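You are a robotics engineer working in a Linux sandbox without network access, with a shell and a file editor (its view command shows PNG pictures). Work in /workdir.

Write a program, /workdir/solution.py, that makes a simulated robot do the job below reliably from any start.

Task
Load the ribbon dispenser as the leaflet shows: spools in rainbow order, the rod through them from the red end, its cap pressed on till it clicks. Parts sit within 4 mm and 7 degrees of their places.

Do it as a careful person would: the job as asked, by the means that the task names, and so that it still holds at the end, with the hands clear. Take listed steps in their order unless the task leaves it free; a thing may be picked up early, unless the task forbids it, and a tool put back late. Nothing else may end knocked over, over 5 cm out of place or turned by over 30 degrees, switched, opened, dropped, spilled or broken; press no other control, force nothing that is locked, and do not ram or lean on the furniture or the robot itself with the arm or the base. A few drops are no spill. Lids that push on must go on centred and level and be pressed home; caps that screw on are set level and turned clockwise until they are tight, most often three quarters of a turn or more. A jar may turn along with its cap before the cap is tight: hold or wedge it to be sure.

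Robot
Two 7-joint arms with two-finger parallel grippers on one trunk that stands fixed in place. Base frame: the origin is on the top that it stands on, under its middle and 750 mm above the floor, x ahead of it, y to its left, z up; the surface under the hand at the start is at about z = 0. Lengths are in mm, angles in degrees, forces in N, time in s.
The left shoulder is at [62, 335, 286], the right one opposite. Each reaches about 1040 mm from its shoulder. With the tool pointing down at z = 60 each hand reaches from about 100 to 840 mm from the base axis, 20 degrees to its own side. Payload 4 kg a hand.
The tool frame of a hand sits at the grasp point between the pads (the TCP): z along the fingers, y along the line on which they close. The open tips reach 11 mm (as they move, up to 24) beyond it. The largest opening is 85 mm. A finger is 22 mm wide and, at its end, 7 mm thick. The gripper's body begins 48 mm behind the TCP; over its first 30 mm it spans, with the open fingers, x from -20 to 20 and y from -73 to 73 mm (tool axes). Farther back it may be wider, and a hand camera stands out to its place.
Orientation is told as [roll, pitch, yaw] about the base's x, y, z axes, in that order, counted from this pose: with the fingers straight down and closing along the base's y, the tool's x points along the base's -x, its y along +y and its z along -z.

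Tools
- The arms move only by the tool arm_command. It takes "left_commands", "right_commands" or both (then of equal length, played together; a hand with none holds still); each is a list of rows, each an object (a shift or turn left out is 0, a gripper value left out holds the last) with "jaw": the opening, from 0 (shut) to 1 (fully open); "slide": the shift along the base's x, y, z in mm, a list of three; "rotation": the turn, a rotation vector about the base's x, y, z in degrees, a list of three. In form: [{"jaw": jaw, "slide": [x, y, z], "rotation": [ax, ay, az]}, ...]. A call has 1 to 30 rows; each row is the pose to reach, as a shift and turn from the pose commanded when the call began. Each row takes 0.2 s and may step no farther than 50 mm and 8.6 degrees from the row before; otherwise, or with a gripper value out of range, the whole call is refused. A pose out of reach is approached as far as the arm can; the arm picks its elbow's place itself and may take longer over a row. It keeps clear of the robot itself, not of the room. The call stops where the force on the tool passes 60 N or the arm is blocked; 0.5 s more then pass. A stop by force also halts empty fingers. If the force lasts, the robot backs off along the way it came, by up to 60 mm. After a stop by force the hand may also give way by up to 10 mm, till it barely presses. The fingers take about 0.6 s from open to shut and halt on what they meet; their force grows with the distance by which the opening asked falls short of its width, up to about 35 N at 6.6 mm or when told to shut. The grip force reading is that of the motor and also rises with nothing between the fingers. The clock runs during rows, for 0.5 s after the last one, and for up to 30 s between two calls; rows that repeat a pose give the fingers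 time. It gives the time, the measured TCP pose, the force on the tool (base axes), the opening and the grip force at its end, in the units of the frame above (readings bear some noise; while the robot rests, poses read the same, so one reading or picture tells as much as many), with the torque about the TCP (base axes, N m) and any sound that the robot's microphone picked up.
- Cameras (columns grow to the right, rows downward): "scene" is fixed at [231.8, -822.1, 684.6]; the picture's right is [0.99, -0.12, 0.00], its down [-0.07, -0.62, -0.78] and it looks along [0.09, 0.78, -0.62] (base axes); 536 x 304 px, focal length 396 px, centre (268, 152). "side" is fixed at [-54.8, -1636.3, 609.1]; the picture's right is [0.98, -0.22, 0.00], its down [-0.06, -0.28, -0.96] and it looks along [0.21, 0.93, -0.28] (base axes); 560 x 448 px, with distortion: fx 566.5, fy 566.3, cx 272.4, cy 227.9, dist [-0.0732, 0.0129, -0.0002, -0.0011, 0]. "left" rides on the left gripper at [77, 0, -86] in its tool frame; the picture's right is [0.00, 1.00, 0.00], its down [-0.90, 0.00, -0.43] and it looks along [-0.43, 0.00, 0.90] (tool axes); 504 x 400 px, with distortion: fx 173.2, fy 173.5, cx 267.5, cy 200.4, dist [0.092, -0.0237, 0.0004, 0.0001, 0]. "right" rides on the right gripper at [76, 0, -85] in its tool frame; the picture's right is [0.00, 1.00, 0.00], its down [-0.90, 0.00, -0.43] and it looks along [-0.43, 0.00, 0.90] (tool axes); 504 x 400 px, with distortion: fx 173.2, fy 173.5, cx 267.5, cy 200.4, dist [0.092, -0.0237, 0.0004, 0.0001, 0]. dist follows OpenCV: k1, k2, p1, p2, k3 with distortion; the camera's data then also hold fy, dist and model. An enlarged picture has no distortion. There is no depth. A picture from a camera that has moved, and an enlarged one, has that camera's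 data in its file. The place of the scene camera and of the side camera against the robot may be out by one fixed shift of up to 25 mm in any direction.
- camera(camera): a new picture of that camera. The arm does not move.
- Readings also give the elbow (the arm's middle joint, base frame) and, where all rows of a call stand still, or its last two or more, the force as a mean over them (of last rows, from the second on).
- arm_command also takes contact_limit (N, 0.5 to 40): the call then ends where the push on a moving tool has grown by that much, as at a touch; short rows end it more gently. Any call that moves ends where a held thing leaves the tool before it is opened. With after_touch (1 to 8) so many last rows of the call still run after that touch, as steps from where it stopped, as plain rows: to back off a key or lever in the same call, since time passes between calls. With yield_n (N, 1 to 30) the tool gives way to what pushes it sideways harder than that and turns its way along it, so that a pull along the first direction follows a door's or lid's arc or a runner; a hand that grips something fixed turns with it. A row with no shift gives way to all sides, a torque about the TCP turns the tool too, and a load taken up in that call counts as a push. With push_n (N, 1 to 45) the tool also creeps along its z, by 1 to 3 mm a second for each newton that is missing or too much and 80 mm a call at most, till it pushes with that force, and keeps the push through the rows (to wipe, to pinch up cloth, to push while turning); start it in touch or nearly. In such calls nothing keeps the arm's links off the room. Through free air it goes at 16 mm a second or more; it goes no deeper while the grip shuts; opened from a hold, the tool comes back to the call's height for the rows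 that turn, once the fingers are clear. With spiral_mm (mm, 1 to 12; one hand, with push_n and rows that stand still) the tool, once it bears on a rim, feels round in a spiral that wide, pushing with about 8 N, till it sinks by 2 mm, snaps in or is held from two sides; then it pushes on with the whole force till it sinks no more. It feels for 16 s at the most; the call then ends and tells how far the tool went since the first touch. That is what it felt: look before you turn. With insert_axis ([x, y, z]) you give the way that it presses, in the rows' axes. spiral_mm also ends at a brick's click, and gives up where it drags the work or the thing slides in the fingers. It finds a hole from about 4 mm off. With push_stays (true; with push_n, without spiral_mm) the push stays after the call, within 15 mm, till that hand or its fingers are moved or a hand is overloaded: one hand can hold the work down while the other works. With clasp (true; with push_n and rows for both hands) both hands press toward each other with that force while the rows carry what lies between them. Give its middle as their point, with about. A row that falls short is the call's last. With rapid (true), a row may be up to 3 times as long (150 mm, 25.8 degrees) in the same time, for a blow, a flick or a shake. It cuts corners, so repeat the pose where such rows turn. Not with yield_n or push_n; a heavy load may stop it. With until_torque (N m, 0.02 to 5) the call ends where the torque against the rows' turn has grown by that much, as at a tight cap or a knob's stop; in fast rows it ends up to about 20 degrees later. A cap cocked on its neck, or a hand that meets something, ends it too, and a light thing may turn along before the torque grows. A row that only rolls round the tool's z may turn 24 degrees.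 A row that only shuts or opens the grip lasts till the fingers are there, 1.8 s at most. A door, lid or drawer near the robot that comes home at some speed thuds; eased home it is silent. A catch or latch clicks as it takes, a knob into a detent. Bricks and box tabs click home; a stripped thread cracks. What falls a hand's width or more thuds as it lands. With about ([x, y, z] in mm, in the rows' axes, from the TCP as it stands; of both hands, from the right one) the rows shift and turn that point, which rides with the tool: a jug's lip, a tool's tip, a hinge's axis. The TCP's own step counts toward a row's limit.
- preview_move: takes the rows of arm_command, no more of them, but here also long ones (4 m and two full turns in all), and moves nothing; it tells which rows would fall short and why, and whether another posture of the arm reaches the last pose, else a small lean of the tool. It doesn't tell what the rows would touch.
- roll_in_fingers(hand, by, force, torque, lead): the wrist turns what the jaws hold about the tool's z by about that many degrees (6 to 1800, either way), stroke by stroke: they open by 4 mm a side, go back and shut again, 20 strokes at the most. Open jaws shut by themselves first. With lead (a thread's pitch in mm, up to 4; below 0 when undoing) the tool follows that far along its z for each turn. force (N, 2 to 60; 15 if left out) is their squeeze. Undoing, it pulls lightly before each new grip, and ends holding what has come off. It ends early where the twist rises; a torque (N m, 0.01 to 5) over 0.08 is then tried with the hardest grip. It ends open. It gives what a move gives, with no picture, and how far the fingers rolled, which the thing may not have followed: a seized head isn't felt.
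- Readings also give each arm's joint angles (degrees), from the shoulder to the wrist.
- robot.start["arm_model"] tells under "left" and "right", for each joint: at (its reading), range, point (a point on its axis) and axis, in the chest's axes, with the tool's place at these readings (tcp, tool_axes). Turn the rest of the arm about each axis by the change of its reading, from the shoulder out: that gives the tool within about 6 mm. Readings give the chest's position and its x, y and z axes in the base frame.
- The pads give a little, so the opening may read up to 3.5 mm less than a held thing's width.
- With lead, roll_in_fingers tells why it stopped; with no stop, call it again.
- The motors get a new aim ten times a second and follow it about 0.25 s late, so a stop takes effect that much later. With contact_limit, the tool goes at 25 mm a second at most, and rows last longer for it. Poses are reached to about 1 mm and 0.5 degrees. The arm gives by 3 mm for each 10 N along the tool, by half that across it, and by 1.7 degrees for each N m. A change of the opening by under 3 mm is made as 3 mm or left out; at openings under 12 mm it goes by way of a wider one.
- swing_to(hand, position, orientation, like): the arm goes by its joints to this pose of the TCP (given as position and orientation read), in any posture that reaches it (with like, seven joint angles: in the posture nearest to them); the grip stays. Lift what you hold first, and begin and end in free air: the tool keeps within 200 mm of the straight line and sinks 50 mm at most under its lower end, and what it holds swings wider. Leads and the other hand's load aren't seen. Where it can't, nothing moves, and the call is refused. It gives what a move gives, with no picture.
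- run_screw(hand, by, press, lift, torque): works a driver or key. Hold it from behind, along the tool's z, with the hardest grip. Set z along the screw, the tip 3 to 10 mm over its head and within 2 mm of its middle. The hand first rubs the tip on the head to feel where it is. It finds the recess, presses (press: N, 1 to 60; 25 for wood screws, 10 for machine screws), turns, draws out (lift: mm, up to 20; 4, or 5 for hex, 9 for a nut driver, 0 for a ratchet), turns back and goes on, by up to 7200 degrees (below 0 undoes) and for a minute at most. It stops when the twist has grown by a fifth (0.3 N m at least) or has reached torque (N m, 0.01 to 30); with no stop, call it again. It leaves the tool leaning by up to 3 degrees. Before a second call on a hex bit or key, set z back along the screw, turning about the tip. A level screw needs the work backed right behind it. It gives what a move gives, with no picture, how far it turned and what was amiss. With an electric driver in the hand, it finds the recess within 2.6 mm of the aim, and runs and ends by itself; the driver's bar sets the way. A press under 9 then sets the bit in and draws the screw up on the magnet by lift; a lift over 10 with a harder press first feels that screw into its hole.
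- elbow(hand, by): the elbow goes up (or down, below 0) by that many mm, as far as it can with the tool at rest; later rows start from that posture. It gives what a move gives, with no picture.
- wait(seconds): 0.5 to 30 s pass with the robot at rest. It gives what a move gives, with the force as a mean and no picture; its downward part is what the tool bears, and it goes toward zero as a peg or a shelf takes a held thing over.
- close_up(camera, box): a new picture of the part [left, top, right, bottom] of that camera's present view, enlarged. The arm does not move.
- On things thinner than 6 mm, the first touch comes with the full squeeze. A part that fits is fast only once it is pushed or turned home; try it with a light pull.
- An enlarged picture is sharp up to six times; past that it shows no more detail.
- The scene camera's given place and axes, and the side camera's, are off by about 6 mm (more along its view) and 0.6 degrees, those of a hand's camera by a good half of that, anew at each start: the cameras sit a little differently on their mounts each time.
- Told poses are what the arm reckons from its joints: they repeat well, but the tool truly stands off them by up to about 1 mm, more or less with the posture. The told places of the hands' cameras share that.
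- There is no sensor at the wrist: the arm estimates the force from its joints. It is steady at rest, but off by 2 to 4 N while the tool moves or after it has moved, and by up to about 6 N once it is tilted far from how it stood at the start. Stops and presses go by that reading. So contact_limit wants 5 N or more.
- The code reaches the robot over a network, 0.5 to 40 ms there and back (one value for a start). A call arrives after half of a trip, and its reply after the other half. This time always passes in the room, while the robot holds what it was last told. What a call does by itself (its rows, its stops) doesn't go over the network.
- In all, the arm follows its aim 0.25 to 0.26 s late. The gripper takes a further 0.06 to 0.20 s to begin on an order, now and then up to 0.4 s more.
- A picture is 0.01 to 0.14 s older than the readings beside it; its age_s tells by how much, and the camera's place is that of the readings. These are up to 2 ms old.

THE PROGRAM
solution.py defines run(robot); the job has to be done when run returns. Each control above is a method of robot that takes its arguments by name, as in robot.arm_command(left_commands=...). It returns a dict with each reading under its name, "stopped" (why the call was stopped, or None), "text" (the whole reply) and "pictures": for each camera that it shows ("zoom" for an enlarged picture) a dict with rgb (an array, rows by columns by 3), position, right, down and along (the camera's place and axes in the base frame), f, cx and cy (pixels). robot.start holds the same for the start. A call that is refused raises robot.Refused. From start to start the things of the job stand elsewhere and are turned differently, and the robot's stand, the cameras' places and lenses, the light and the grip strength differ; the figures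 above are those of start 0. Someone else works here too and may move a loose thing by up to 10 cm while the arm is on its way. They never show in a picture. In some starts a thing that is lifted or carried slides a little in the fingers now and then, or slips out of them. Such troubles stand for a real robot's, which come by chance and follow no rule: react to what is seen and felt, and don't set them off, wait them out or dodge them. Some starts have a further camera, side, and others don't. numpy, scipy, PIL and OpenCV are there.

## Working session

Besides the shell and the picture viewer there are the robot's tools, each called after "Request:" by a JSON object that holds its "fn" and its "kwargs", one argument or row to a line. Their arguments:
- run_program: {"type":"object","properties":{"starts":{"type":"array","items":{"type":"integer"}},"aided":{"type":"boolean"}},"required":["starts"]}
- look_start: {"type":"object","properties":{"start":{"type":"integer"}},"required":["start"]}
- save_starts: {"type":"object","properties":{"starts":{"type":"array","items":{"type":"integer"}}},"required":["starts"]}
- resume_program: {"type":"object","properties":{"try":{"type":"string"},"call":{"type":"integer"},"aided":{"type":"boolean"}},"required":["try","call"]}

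Start 0 reads:
time_s: 0.0
left_position: [542.4, 29.7, 300.4]
left_orientation: [0.0, 0.0, 0.0]
left_force: [0.0, 0.0, 0.0]
left_moment: [0.0, 0.0, 0.0]
left_finger_gap: 85.2
left_finger_force: 0.1
left_joint angles: [23.7, 38.5, -18.3, 54.4, 11.3, 88.6, 141.5]
left_elbow: [301.0, 230.4, 616.0]
right_position: [445.1, -386.4, 323.7]
right_orientation: [0.0, 0.0, 0.1]
right_force: [0.0, 0.0, 0.0]
right_moment: [0.0, 0.0, 0.0]
right_finger_gap: 85.2
right_finger_force: 0.1
right_joint angles: [46.3, 22.6, 78.7, 92.5, -22.4, 83.4, -145.6]
right_elbow: [184.0, -216.0, 672.0]
chest position: [0.0, 0.1, 285.9]
chest axes: [[1.0, 0.0004, 0.0], [-0.0004, 1.0, 0.0], [0.0, 0.0, 1.0]]
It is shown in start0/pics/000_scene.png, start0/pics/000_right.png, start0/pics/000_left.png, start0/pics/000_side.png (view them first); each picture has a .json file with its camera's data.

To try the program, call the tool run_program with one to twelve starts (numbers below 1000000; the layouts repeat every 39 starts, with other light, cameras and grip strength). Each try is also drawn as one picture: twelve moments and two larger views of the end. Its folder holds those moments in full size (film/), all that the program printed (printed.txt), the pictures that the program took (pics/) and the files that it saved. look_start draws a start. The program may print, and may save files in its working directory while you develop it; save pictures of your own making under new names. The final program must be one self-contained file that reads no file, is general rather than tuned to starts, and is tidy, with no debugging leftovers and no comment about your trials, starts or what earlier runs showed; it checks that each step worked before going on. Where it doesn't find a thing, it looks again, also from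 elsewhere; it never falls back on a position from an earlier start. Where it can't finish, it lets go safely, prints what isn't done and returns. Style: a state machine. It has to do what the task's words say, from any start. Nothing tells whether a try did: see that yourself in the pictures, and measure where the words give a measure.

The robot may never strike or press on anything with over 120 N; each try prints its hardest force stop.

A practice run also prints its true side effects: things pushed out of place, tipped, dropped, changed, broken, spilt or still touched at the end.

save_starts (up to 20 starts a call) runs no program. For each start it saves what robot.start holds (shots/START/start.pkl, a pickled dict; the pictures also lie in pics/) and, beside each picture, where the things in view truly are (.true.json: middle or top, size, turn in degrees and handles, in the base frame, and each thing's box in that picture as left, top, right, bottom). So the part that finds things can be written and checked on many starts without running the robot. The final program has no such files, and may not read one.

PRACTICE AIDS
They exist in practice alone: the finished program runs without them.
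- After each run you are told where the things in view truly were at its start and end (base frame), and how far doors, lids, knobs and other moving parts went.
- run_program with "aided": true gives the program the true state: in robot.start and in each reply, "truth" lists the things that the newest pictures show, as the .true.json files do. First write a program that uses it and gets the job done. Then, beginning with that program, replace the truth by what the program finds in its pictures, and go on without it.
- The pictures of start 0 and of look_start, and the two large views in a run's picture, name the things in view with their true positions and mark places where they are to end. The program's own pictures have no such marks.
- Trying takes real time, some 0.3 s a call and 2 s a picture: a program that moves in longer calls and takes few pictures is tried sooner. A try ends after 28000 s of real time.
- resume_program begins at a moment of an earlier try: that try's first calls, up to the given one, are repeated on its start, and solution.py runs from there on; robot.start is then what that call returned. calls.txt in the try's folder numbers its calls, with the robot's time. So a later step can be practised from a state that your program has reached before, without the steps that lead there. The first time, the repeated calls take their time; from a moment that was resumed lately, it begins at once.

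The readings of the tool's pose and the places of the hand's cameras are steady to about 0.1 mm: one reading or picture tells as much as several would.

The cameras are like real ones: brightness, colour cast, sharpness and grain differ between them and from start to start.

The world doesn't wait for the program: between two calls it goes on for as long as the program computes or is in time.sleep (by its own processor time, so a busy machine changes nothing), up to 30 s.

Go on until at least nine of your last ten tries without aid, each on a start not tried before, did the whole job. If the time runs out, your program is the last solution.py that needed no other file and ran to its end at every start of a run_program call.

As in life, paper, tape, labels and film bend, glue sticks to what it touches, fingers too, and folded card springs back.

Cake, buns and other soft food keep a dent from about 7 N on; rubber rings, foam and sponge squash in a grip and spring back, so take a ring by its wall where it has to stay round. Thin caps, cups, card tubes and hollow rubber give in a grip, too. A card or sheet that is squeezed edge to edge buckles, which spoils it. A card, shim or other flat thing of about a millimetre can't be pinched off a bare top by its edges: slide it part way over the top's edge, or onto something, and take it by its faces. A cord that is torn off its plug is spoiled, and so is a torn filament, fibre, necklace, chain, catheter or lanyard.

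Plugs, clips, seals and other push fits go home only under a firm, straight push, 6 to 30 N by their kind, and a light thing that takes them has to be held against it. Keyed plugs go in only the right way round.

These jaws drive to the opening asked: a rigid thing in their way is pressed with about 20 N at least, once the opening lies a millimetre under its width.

```bash
cd /workdir; ls -laR . | head -50; cat start0/pics/*.json; nproc; free -g; python3 -V
```

```text
.:
total 16
drwxr-xr-x  4 agent agent 4096 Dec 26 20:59 .
drwxr-xr-x 22 root  root  4096 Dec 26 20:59 ..
drwxr-xr-x  2 agent agent 4096 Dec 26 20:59 pics
drwxr-xr-x  3 agent agent 4096 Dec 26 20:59 start0

./pics:
total 8
drwxr-xr-x 2 agent agent 4096 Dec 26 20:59 .
drwxr-xr-x 4 agent agent 4096 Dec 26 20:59 ..

./start0:
total 12
drwxr-xr-x 3 agent agent 4096 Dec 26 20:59 .
drwxr-xr-x 4 agent agent 4096 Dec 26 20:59 ..
drwxr-xr-x 2 agent agent 4096 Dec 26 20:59 pics

./start0/pics:
total 1284
drwxr-xr-x 2 agent agent   4096 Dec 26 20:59 .
drwxr-xr-x 3 agent agent   4096 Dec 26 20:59 ..
-rw-r--r-- 1 agent agent    269 Jan  1  1970 000_left.json
-rw-r--r-- 1 agent agent 274201 Jan  1  1970 000_left.png
-rw-r--r-- 1 agent agent    270 Jan  1  1970 000_right.json
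-rw-r--r-- 1 agent agent 301459 Jan  1  1970 000_right.png
-rw-r--r-- 1 agent agent    196 Jan  1  1970 000_scene.json
-rw-r--r-- 1 agent agent 268576 Jan  1  1970 000_scene.png
-rw-r--r-- 1 agent agent    274 Jan  1  1970 000_side.json
-rw-r--r-- 1 agent agent 440073 Jan  1  1970 000_side.png
{"position": [465.8, 29.1, 387.2], "right": [0.0014, 1.0, 0.0005], "down": [0.9032, -0.0014, 0.4291], "along": [0.4291, -0.0002, -0.9032], "f": 173.2, "cx": 267.5, "cy": 200.4, "fy": 173.5, "dist": [0.092, -0.0237, 0.0004, 0.0001, 0], "model": "radial", "age_s": 0.021}{"position": [368.4, -387.0, 409.5], "right": [-0.0006, 1.0, -0.0002], "down": [0.9032, 0.0006, 0.4292], "along": [0.4292, 0.0001, -0.9032], "f": 173.2, "cx": 267.5, "cy": 200.4, "fy": 173.5, "dist": [0.092, -0.0237, 0.0004, 0.0001, 0], "model": "radial", "age_s": 0.05}{"position": [231.8, -822.1, 684.6], "right": [0.9933, -0.1153, 0.0], "down": [-0.0718, -0.6187, -0.7824], "along": [0.0902, 0.7771, -0.6228], "f": 396.0, "cx": 268.0, "cy": 152.0, "age_s": 0.105}{"position": [-54.8, -1636.3, 609.1], "right": [0.9753, -0.2208, 0.0], "down": [-0.0629, -0.278, -0.9585], "along": [0.2116, 0.9349, -0.285], "f": 566.5, "cx": 272.4, "cy": 227.9, "fy": 566.3, "dist": [-0.0732, 0.0129, -0.0002, -0.0011, 0], "model": "radial", "age_s": 0.06}2
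               total        used        free      shared  buff/cache   available
Mem:               3           0           3           0           0           3
Swap:              0           0           0
Python 3.13.15
```

View /workdir/start0/pics/000_scene.png

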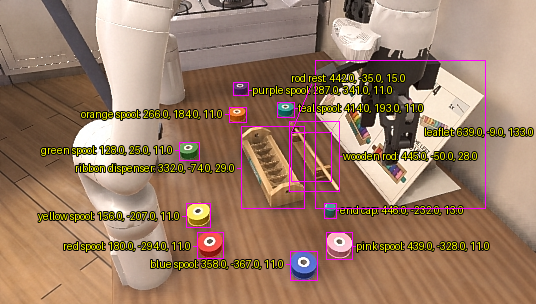

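View /workdir/start0/pics/000_right.png

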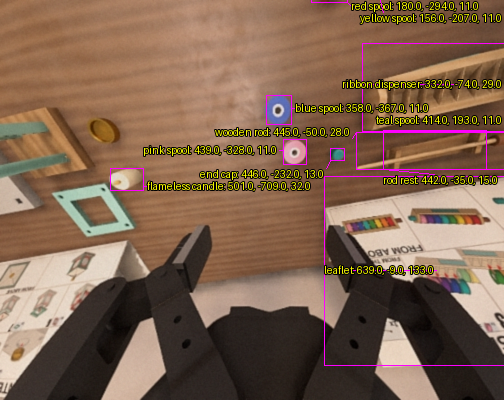

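View /workdir/start0/pics/000_left.png

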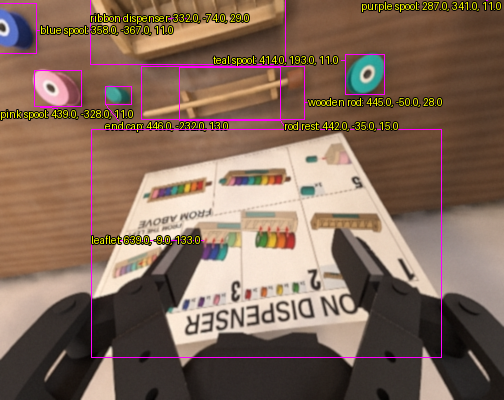

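View /workdir/start0/pics/000_side.png

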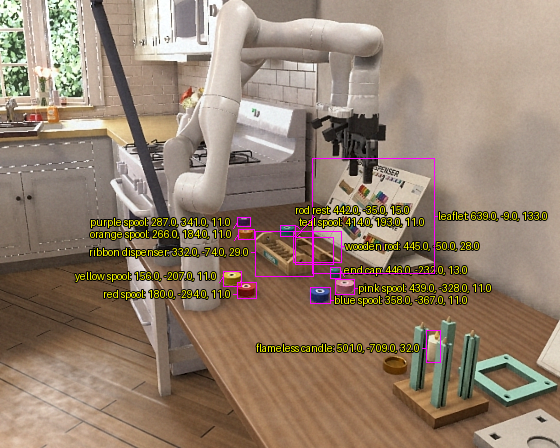

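Request:
{"fn": "save_starts", "kwargs": {
  "starts": [0,1,2,3,4,5,6,7,8,9,10,11,12,13,14,15,16,17,18,19]
}}

```text
shots/0: start.pkl, pics/000_scene.true.json, pics/000_right.true.json, pics/000_left.true.json, pics/000_side.true.json
shots/1: start.pkl, pics/000_scene.true.json, pics/000_right.true.json, pics/000_left.true.json, pics/000_side.true.json
shots/2: start.pkl, pics/000_scene.true.json, pics/000_right.true.json, pics/000_left.true.json, pics/000_side.true.json
shots/3: start.pkl, pics/000_scene.true.json, pics/000_right.true.json, pics/000_left.true.json, pics/000_side.true.json
shots/4: start.pkl, pics/000_scene.true.json, pics/000_right.true.json, pics/000_left.true.json, pics/000_side.true.json
shots/5: start.pkl, pics/000_scene.true.json, pics/000_right.true.json, pics/000_left.true.json, pics/000_side.true.json
shots/6: start.pkl, pics/000_scene.true.json, pics/000_right.true.json, pics/000_left.true.json, pics/000_side.true.json
shots/7: start.pkl, pics/000_scene.true.json, pics/000_right.true.json, pics/000_left.true.json, pics/000_side.true.json
shots/8: start.pkl, pics/000_scene.true.json, pics/000_right.true.json, pics/000_left.true.json, pics/000_side.true.json
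shots/9: start.pkl, pics/000_scene.true.json, pics/000_right.true.json, pics/000_left.true.json, pics/000_side.true.json
shots/10: start.pkl, pics/000_scene.true.json, pics/000_right.true.json, pics/000_left.true.json, pics/000_side.true.json
shots/11: start.pkl, pics/000_scene.true.json, pics/000_right.true.json, pics/000_left.true.json, pics/000_side.true.json
shots/12: start.pkl, pics/000_scene.true.json, pics/000_right.true.json, pics/000_left.true.json, pics/000_side.true.json
shots/13: start.pkl, pics/000_scene.true.json, pics/000_right.true.json, pics/000_left.true.json, pics/000_side.true.json
shots/14: start.pkl, pics/000_scene.true.json, pics/000_right.true.json, pics/000_left.true.json, pics/000_side.true.json
shots/15: start.pkl, pics/000_scene.true.json, pics/000_right.true.json, pics/000_left.true.json, pics/000_side.true.json
shots/16: start.pkl, pics/000_scene.true.json, pics/000_right.true.json, pics/000_left.true.json, pics/000_side.true.json
shots/17: start.pkl, pics/000_scene.true.json, pics/000_right.true.json, pics/000_left.true.json, pics/000_side.true.json
shots/18: start.pkl, pics/000_scene.true.json, pics/000_right.true.json, pics/000_left.true.json, pics/000_side.true.json
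shots/19: start.pkl, pics/000_scene.true.json, pics/000_right.true.json, pics/000_left.true.json, pics/000_side.true.json
```

Request:
{"fn": "look_start", "kwargs": {
  "start": 1
}}

```text
time_s: 0.0
left_position: [487.1, 394.4, 285.9]
left_orientation: [0.0, 0.0, 0.0]
left_force: [0.0, 0.0, 0.0]
left_moment: [0.0, 0.0, 0.0]
left_finger_gap: 85.0
left_finger_force: 0.0
left_joint angles: [29.4, 23.9, 56.2, 90.0, -20.2, 76.9, -150.8]
left_elbow: [216.9, 250.9, 668.0]
right_position: [376.2, -1.3, 321.4]
right_orientation: [0.0, -0.1, 0.0]
right_force: [0.0, 0.0, 0.0]
right_moment: [0.0, 0.0, 0.0]
right_finger_gap: 85.0
right_finger_force: 0.2
right_joint angles: [47.1, 20.2, 1.7, 78.9, -0.6, 80.9, 134.6]
right_elbow: [163.1, -226.8, 680.9]
chest position: [0.1, 0.0, 286.0]
chest axes: [[1.0, 0.0, 0.0], [0.0, 1.0, 0.0], [0.0, 0.0, 1.0]]
pictures: runs/002_start1/pics/000_scene.png, runs/002_start1/pics/000_right.png, runs/002_start1/pics/000_left.png, runs/002_start1/pics/000_side.png
```

```bash
cd /workdir; ls shots/0 shots/0/pics; cat shots/0/pics/000_scene.true.json; echo; cat shots/0/pics/000_right.true.json; python3 -c "
import pickle
s=pickle.load(open('shots/0/start.pkl','rb'))
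for k,v in s.items():
    if k=='pictures':
        for c,p in v.items(): print(c,{a:(b if a!='rgb' else b.shape) for a,b in p.items()})
    else: print(k,repr(v))
"
```

```text
shots/0:
pics
start.pkl

shots/0/pics:
000_left.json
000_left.png
000_left.true.json
000_right.json
000_right.png
000_right.true.json
000_scene.json
000_scene.png
000_scene.true.json
000_side.json
000_side.png
000_side.true.json
{"time_s": 0.0, "things": [{"name": "ribbon dispenser", "centre": [332.0, -74.0, 29.0], "size": [241.0, 80.0, 57.0], "yaw": -78.0, "tilt": 0, "foot_top_z": [0.0, 57.0], "box": [241, 126, 304, 208]}, {"name": "red spool", "centre": [180.0, -294.0, 11.0], "size": [50.0, 50.0, 22.0], "yaw": 172.0, "tilt": 0, "foot_top_z": [0.0, 22.0], "box": [197, 232, 223, 258]}, {"name": "orange spool", "centre": [266.0, 184.0, 11.0], "size": [50.0, 50.0, 22.0], "yaw": -171.0, "tilt": 0, "foot_top_z": [0.0, 22.0], "box": [229, 107, 246, 122]}, {"name": "yellow spool", "centre": [156.0, -207.0, 11.0], "size": [50.0, 50.0, 22.0], "yaw": 126.0, "tilt": 0, "foot_top_z": [0.0, 22.0], "box": [186, 203, 210, 227]}, {"name": "green spool", "centre": [128.0, 25.0, 11.0], "size": [50.0, 50.0, 22.0], "yaw": 19.0, "tilt": 0, "foot_top_z": [0.0, 22.0], "box": [179, 142, 199, 160]}, {"name": "teal spool", "centre": [414.0, 193.0, 11.0], "size": [50.0, 50.0, 22.0], "yaw": 48.0, "tilt": 0, "foot_top_z": [0.0, 22.0], "box": [277, 102, 294, 117]}, {"name": "blue spool", "centre": [358.0, -367.0, 11.0], "size": [50.0, 50.0, 22.0], "yaw": 161.0, "tilt": 0, "foot_top_z": [0.0, 22.0], "box": [290, 251, 317, 280]}, {"name": "purple spool", "centre": [287.0, 341.0, 11.0], "size": [50.0, 50.0, 22.0], "yaw": -46.0, "tilt": 0, "foot_top_z": [0.0, 22.0], "box": [233, 82, 248, 95]}, {"name": "pink spool", "centre": [439.0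, -328.0, 11.0], "size": [50.0, 50.0, 22.0], "yaw": 64.0, "tilt": 0, "foot_top_z": [0.0, 22.0], "box": [326, 232, 352, 259]}, {"name": "wooden rod", "centre": [445.0, -50.0, 28.0], "size": [24.0, 24.0, 282.0], "yaw": -168.0, "tilt": 90, "foot_top_z": [14.0, 42.0], "box": [289, 121, 339, 191]}, {"name": "end cap", "centre": [446.0, -232.0, 13.0], "size": [24.0, 24.0, 25.0], "yaw": 15.0, "tilt": 0, "foot_top_z": [0.0, 25.0], "box": [324, 203, 336, 218]}, {"name": "leaflet", "centre": [639.0, -9.0, 133.0], "size": [420.0, 193.0, 265.0], "yaw": -78.0, "tilt": 0, "foot_top_z": [0.0, 265.0], "box": [315, 60, 485, 208]}, {"name": "rod rest", "centre": [442.0, -35.0, 15.0], "size": [170.0, 40.0, 30.0], "yaw": -78.0, "tilt": 0, "foot_top_z": [0.0, 30.0], "box": [291, 132, 331, 181]}, {"name": "flameless candle", "centre": [501.0, -709.0, 32.0], "size": [38.0, 38.0, 64.0], "yaw": -79.0, "tilt": 0, "foot_top_z": [0.0, 64.0]}]}
{"time_s": 0.0, "things": [{"name": "ribbon dispenser", "centre": [332.0, -74.0, 29.0], "size": [241.0, 80.0, 57.0], "yaw": -78.0, "tilt": 0, "foot_top_z": [0.0, 57.0], "box": [362, 43, 544, 131]}, {"name": "red spool", "centre": [180.0, -294.0, 11.0], "size": [50.0, 50.0, 22.0], "yaw": 172.0, "tilt": 0, "foot_top_z": [0.0, 22.0], "box": [311, -26, 347, 2]}, {"name": "orange spool", "centre": [266.0, 184.0, 11.0], "size": [50.0, 50.0, 22.0], "yaw": -171.0, "tilt": 0, "foot_top_z": [0.0, 22.0]}, {"name": "yellow spool", "centre": [156.0, -207.0, 11.0], "size": [50.0, 50.0, 22.0], "yaw": 126.0, "tilt": 0, "foot_top_z": [0.0, 22.0], "box": [374, -26, 393, -22]}, {"name": "green spool", "centre": [128.0, 25.0, 11.0], "size": [50.0, 50.0, 22.0], "yaw": 19.0, "tilt": 0, "foot_top_z": [0.0, 22.0]}, {"name": "teal spool", "centre": [414.0, 193.0, 11.0], "size": [50.0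, 50.0, 22.0], "yaw": 48.0, "tilt": 0, "foot_top_z": [0.0, 22.0], "box": [531, 122, 555, 149]}, {"name": "blue spool", "centre": [358.0, -367.0, 11.0], "size": [50.0, 50.0, 22.0], "yaw": 161.0, "tilt": 0, "foot_top_z": [0.0, 22.0], "box": [266, 95, 291, 124]}, {"name": "purple spool", "centre": [287.0, 341.0, 11.0], "size": [50.0, 50.0, 22.0], "yaw": -46.0, "tilt": 0, "foot_top_z": [0.0, 22.0]}, {"name": "pink spool", "centre": [439.0, -328.0, 11.0], "size": [50.0, 50.0, 22.0], "yaw": 64.0, "tilt": 0, "foot_top_z": [0.0, 22.0], "box": [283, 139, 306, 164]}, {"name": "wooden rod", "centre": [445.0, -50.0, 28.0], "size": [24.0, 24.0, 282.0], "yaw": -168.0, "tilt": 90, "foot_top_z": [14.0, 42.0], "box": [356, 132, 514, 169]}, {"name": "end cap", "centre": [446.0, -232.0, 13.0], "size": [24.0, 24.0, 25.0], "yaw": 15.0, "tilt": 0, "foot_top_z": [0.0, 25.0], "box": [330, 148, 344, 160]}, {"name": "leaflet", "centre": [639.0, -9.0, 133.0], "size": [420.0, 193.0, 265.0], "yaw": -78.0, "tilt": 0, "foot_top_z": [0.0, 265.0], "box": [324, 176, 555, 365]}, {"name": "rod rest", "centre": [442.0, -35.0, 15.0], "size": [170.0, 40.0, 30.0], "yaw": -78.0, "tilt": 0, "foot_top_z": [0.0, 30.0], "box": [383, 130, 486, 169]}, {"name": "flameless candle", "centre": [501.0, -709.0, 32.0], "size": [38.0, 38.0, 64.0], "yaw": -79.0, "tilt": 0, "foot_top_z": [0.0, 64.0], "box": [110, 168, 143, 190]}]}stopped None
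text 'time_s: 0.0\nleft_position: [542.4, 29.7, 300.4]\nleft_orientation: [0.0, 0.0, 0.0]\nleft_force: [0.0, 0.0, 0.0]\nleft_moment: [0.0, 0.0, 0.0]\nleft_finger_gap: 85.2\nleft_finger_force: 0.1\nleft_joint angles: [23.7, 38.5, -18.3, 54.4, 11.3, 88.6, 141.5]\nleft_elbow: [301.0, 230.4, 616.0]\nright_position: [445.1, -386.4, 323.7]\nright_orientation: [0.0, 0.0, 0.1]\nright_force: [0.0, 0.0, 0.0]\nright_moment: [0.0, 0.0, 0.0]\nright_finger_gap: 85.2\nright_finger_force: 0.1\nright_joint angles: [46.3, 22.6, 78.7, 92.5, -22.4, 83.4, -145.6]\nright_elbow: [184.0, -216.0, 672.0]\nchest position: [0.0, 0.1, 285.9]\nchest axes: [[1.0, 0.0004, 0.0], [-0.0004, 1.0, 0.0], [0.0, 0.0, 1.0]]'
time_s 0.0
left_position [542.4, 29.7, 300.4]
left_orientation [0.0, 0.0, 0.0]
left_force [0.0, 0.0, 0.0]
left_moment [0.0, 0.0, 0.0]
left_finger_gap 85.2
left_finger_force 0.1
left_joint angles [23.7, 38.5, -18.3, 54.4, 11.3, 88.6, 141.5]
left_elbow [301.0, 230.4, 616.0]
right_position [445.1, -386.4, 323.7]
right_orientation [0.0, 0.0, 0.1]
right_force [0.0, 0.0, 0.0]
right_moment [0.0, 0.0, 0.0]
right_finger_gap 85.2
right_finger_force 0.1
right_joint angles [46.3, 22.6, 78.7, 92.5, -22.4, 83.4, -145.6]
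right_elbow [184.0, -216.0, 672.0]
chest position [0.0, 0.1, 285.9]
chest axes [[1.0, 0.0004, 0.0], [-0.0004, 1.0, 0.0], [0.0, 0.0, 1.0]]
scene {'position': array([ 231.8, -822.1,  684.6]), 'right': array([ 0.9933, -0.1153,  0.    ]), 'down': array([-0.0718, -0.6187, -0.7824]), 'along': array([ 0.0902,  0.7771, -0.6228]), 'f': 396.0, 'cx': 268.0, 'cy': 152.0, 'age_s': 0.105, 'rgb': (304, 536, 3)}
right {'position': array([ 368.4, -387. ,  409.5]), 'right': array([-6.e-04,  1.e+00, -2.e-04]), 'down': array([9.032e-01, 6.000e-04, 4.292e-01]), 'along': array([ 4.292e-01,  1.000e-04, -9.032e-01]), 'f': 173.2, 'cx': 267.5, 'cy': 200.4, 'fy': 173.5, 'dist': array([ 0.092 , -0.0237,  0.0004,  0.0001,  0.    ]), 'model': 'radial', 'age_s': 0.05, 'rgb': (400, 504, 3)}
left {'position': array([465.8,  29.1, 387.2]), 'right': array([1.4e-03, 1.0e+00, 5.0e-04]), 'down': array([ 0.9032, -0.0014,  0.4291]), 'along': array([ 4.291e-01, -2.000e-04, -9.032e-01]), 'f': 173.2, 'cx': 267.5, 'cy': 200.4, 'fy': 173.5, 'dist': array([ 0.092 , -0.0237,  0.0004,  0.0001,  0.    ]), 'model': 'radial', 'age_s': 0.021, 'rgb': (400, 504, 3)}
side {'position': array([  -54.8, -1636.3,   609.1]), 'right': array([ 0.9753, -0.2208,  0.    ]), 'down': array([-0.0629, -0.278 , -0.9585]), 'along': array([ 0.2116,  0.9349, -0.285 ]), 'f': 566.5, 'cx': 272.4, 'cy': 227.9, 'fy': 566.3, 'dist': array([-0.0732,  0.0129, -0.0002, -0.0011,  0.    ]), 'model': 'radial', 'age_s': 0.06, 'rgb': (448, 560, 3)}
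arm_model {'left': {'at': [23.75, 38.5, -18.32, 54.38, 11.34, 88.59, 141.46], 'range': [[-175.0, 175.0], [-126.0, 126.0], [-175.0, 175.0], [2.0, 145.0], [-175.0, 175.0], [-117.0, 117.0], [-175.0, 175.0]], 'point': [[60.0, 330.0, -128.3], [62.2, 334.9, 0.0], [184.6, 288.0, 164.7], [300.6, 230.4, 330.6], [459.7, 95.6, 326.7], [542.4, 29.5, 324.1], [542.4, 29.4, 156.6]], 'axis': [[0.0, 0.0, -1.0], [0.4027, 0.9153, 0.0], [0.5698, -0.2507, 0.7826], [0.6075, 0.7699, -0.1957], [0.7818, -0.6231, -0.0246], [0.6233, 0.782, 0.0009], [0.0006, 0.0007, -1.0]], 'slides': [False, False, False, False, False, False, False], 'tcp': [542.5, 29.5, 14.6], 'tool_axes': [[-1.0, 0.0004, -0.0006], [0.0004, 1.0, 0.0007], [0.0006, 0.0007, -1.0]]}, 'right': {'at': [46.27, 22.64, 78.74, 92.47, -22.36, 83.39, -145.65], 'range': [[-175.0, 175.0], [-126.0, 126.0], [-175.0, 175.0], [2.0, 145.0], [-175.0, 175.0], [-117.0, 117.0], [-175.0, 175.0]], 'point': [[60.0, -330.0, -128.3], [63.9, -333.7, 0.0], [124.5, -279.6, 194.2], [183.5, -216.1, 386.0], [357.8, -327.6, 359.6], [444.8, -386.6, 347.4], [445.0, -386.5, 180.0]], 'axis': [[0.0, 0.0, 1.0], [-0.7226, 0.6912, 0.0], [-0.2661, -0.2782, -0.9229], [0.4845, 0.7891, -0.3775], [-0.8211, 0.5591, 0.1149], [0.5629, 0.8265, 0.0004], [-0.0004, -0.0002, 1.0]], 'slides': [False, False, False, False, False, False, False], 'tcp': [445.1, -386.4, 37.9], 'tool_axes': [[-1.0, -0.0017, -0.0004], [-0.0017, 1.0, 0.0002], [0.0004, 0.0002, -1.0]]}}
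```

View /workdir/runs/002_start1/pics/000_scene.png

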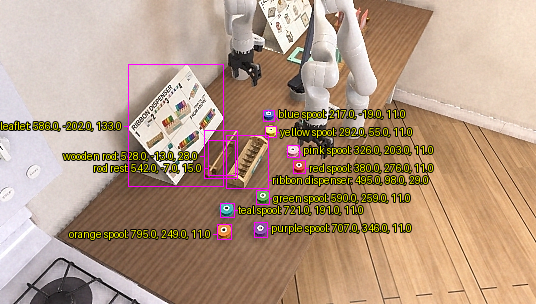

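Request:
{"fn": "save_starts", "kwargs": {
  "starts": [20,21,22,23,24,25,26,27,28,29,30,31,32,33,34,35,36,37,38]
}}

```text
shots/20: start.pkl, pics/000_scene.true.json, pics/000_right.true.json, pics/000_left.true.json, pics/000_side.true.json
shots/21: start.pkl, pics/000_scene.true.json, pics/000_right.true.json, pics/000_left.true.json, pics/000_side.true.json
shots/22: start.pkl, pics/000_scene.true.json, pics/000_right.true.json, pics/000_left.true.json, pics/000_side.true.json
shots/23: start.pkl, pics/000_scene.true.json, pics/000_right.true.json, pics/000_left.true.json, pics/000_side.true.json
shots/24: start.pkl, pics/000_scene.true.json, pics/000_right.true.json, pics/000_left.true.json, pics/000_side.true.json
shots/25: start.pkl, pics/000_scene.true.json, pics/000_right.true.json, pics/000_left.true.json, pics/000_side.true.json
shots/26: start.pkl, pics/000_scene.true.json, pics/000_right.true.json, pics/000_left.true.json, pics/000_side.true.json
shots/27: start.pkl, pics/000_scene.true.json, pics/000_right.true.json, pics/000_left.true.json, pics/000_side.true.json
shots/28: start.pkl, pics/000_scene.true.json, pics/000_right.true.json, pics/000_left.true.json, pics/000_side.true.json
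shots/29: start.pkl, pics/000_scene.true.json, pics/000_right.true.json, pics/000_left.true.json, pics/000_side.true.json
shots/30: start.pkl, pics/000_scene.true.json, pics/000_right.true.json, pics/000_left.true.json, pics/000_side.true.json
shots/31: start.pkl, pics/000_scene.true.json, pics/000_right.true.json, pics/000_left.true.json, pics/000_side.true.json
shots/32: start.pkl, pics/000_scene.true.json, pics/000_right.true.json, pics/000_left.true.json, pics/000_side.true.json
shots/33: start.pkl, pics/000_scene.true.json, pics/000_right.true.json, pics/000_left.true.json, pics/000_side.true.json
shots/34: start.pkl, pics/000_scene.true.json, pics/000_right.true.json, pics/000_left.true.json, pics/000_side.true.json
shots/35: start.pkl, pics/000_scene.true.json, pics/000_right.true.json, pics/000_left.true.json, pics/000_side.true.json
shots/36: start.pkl, pics/000_scene.true.json, pics/000_right.true.json, pics/000_left.true.json, pics/000_side.true.json
shots/37: start.pkl, pics/000_scene.true.json, pics/000_right.true.json, pics/000_left.true.json, pics/000_side.true.json
shots/38: start.pkl, pics/000_scene.true.json, pics/000_right.true.json, pics/000_left.true.json, pics/000_side.true.json
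```

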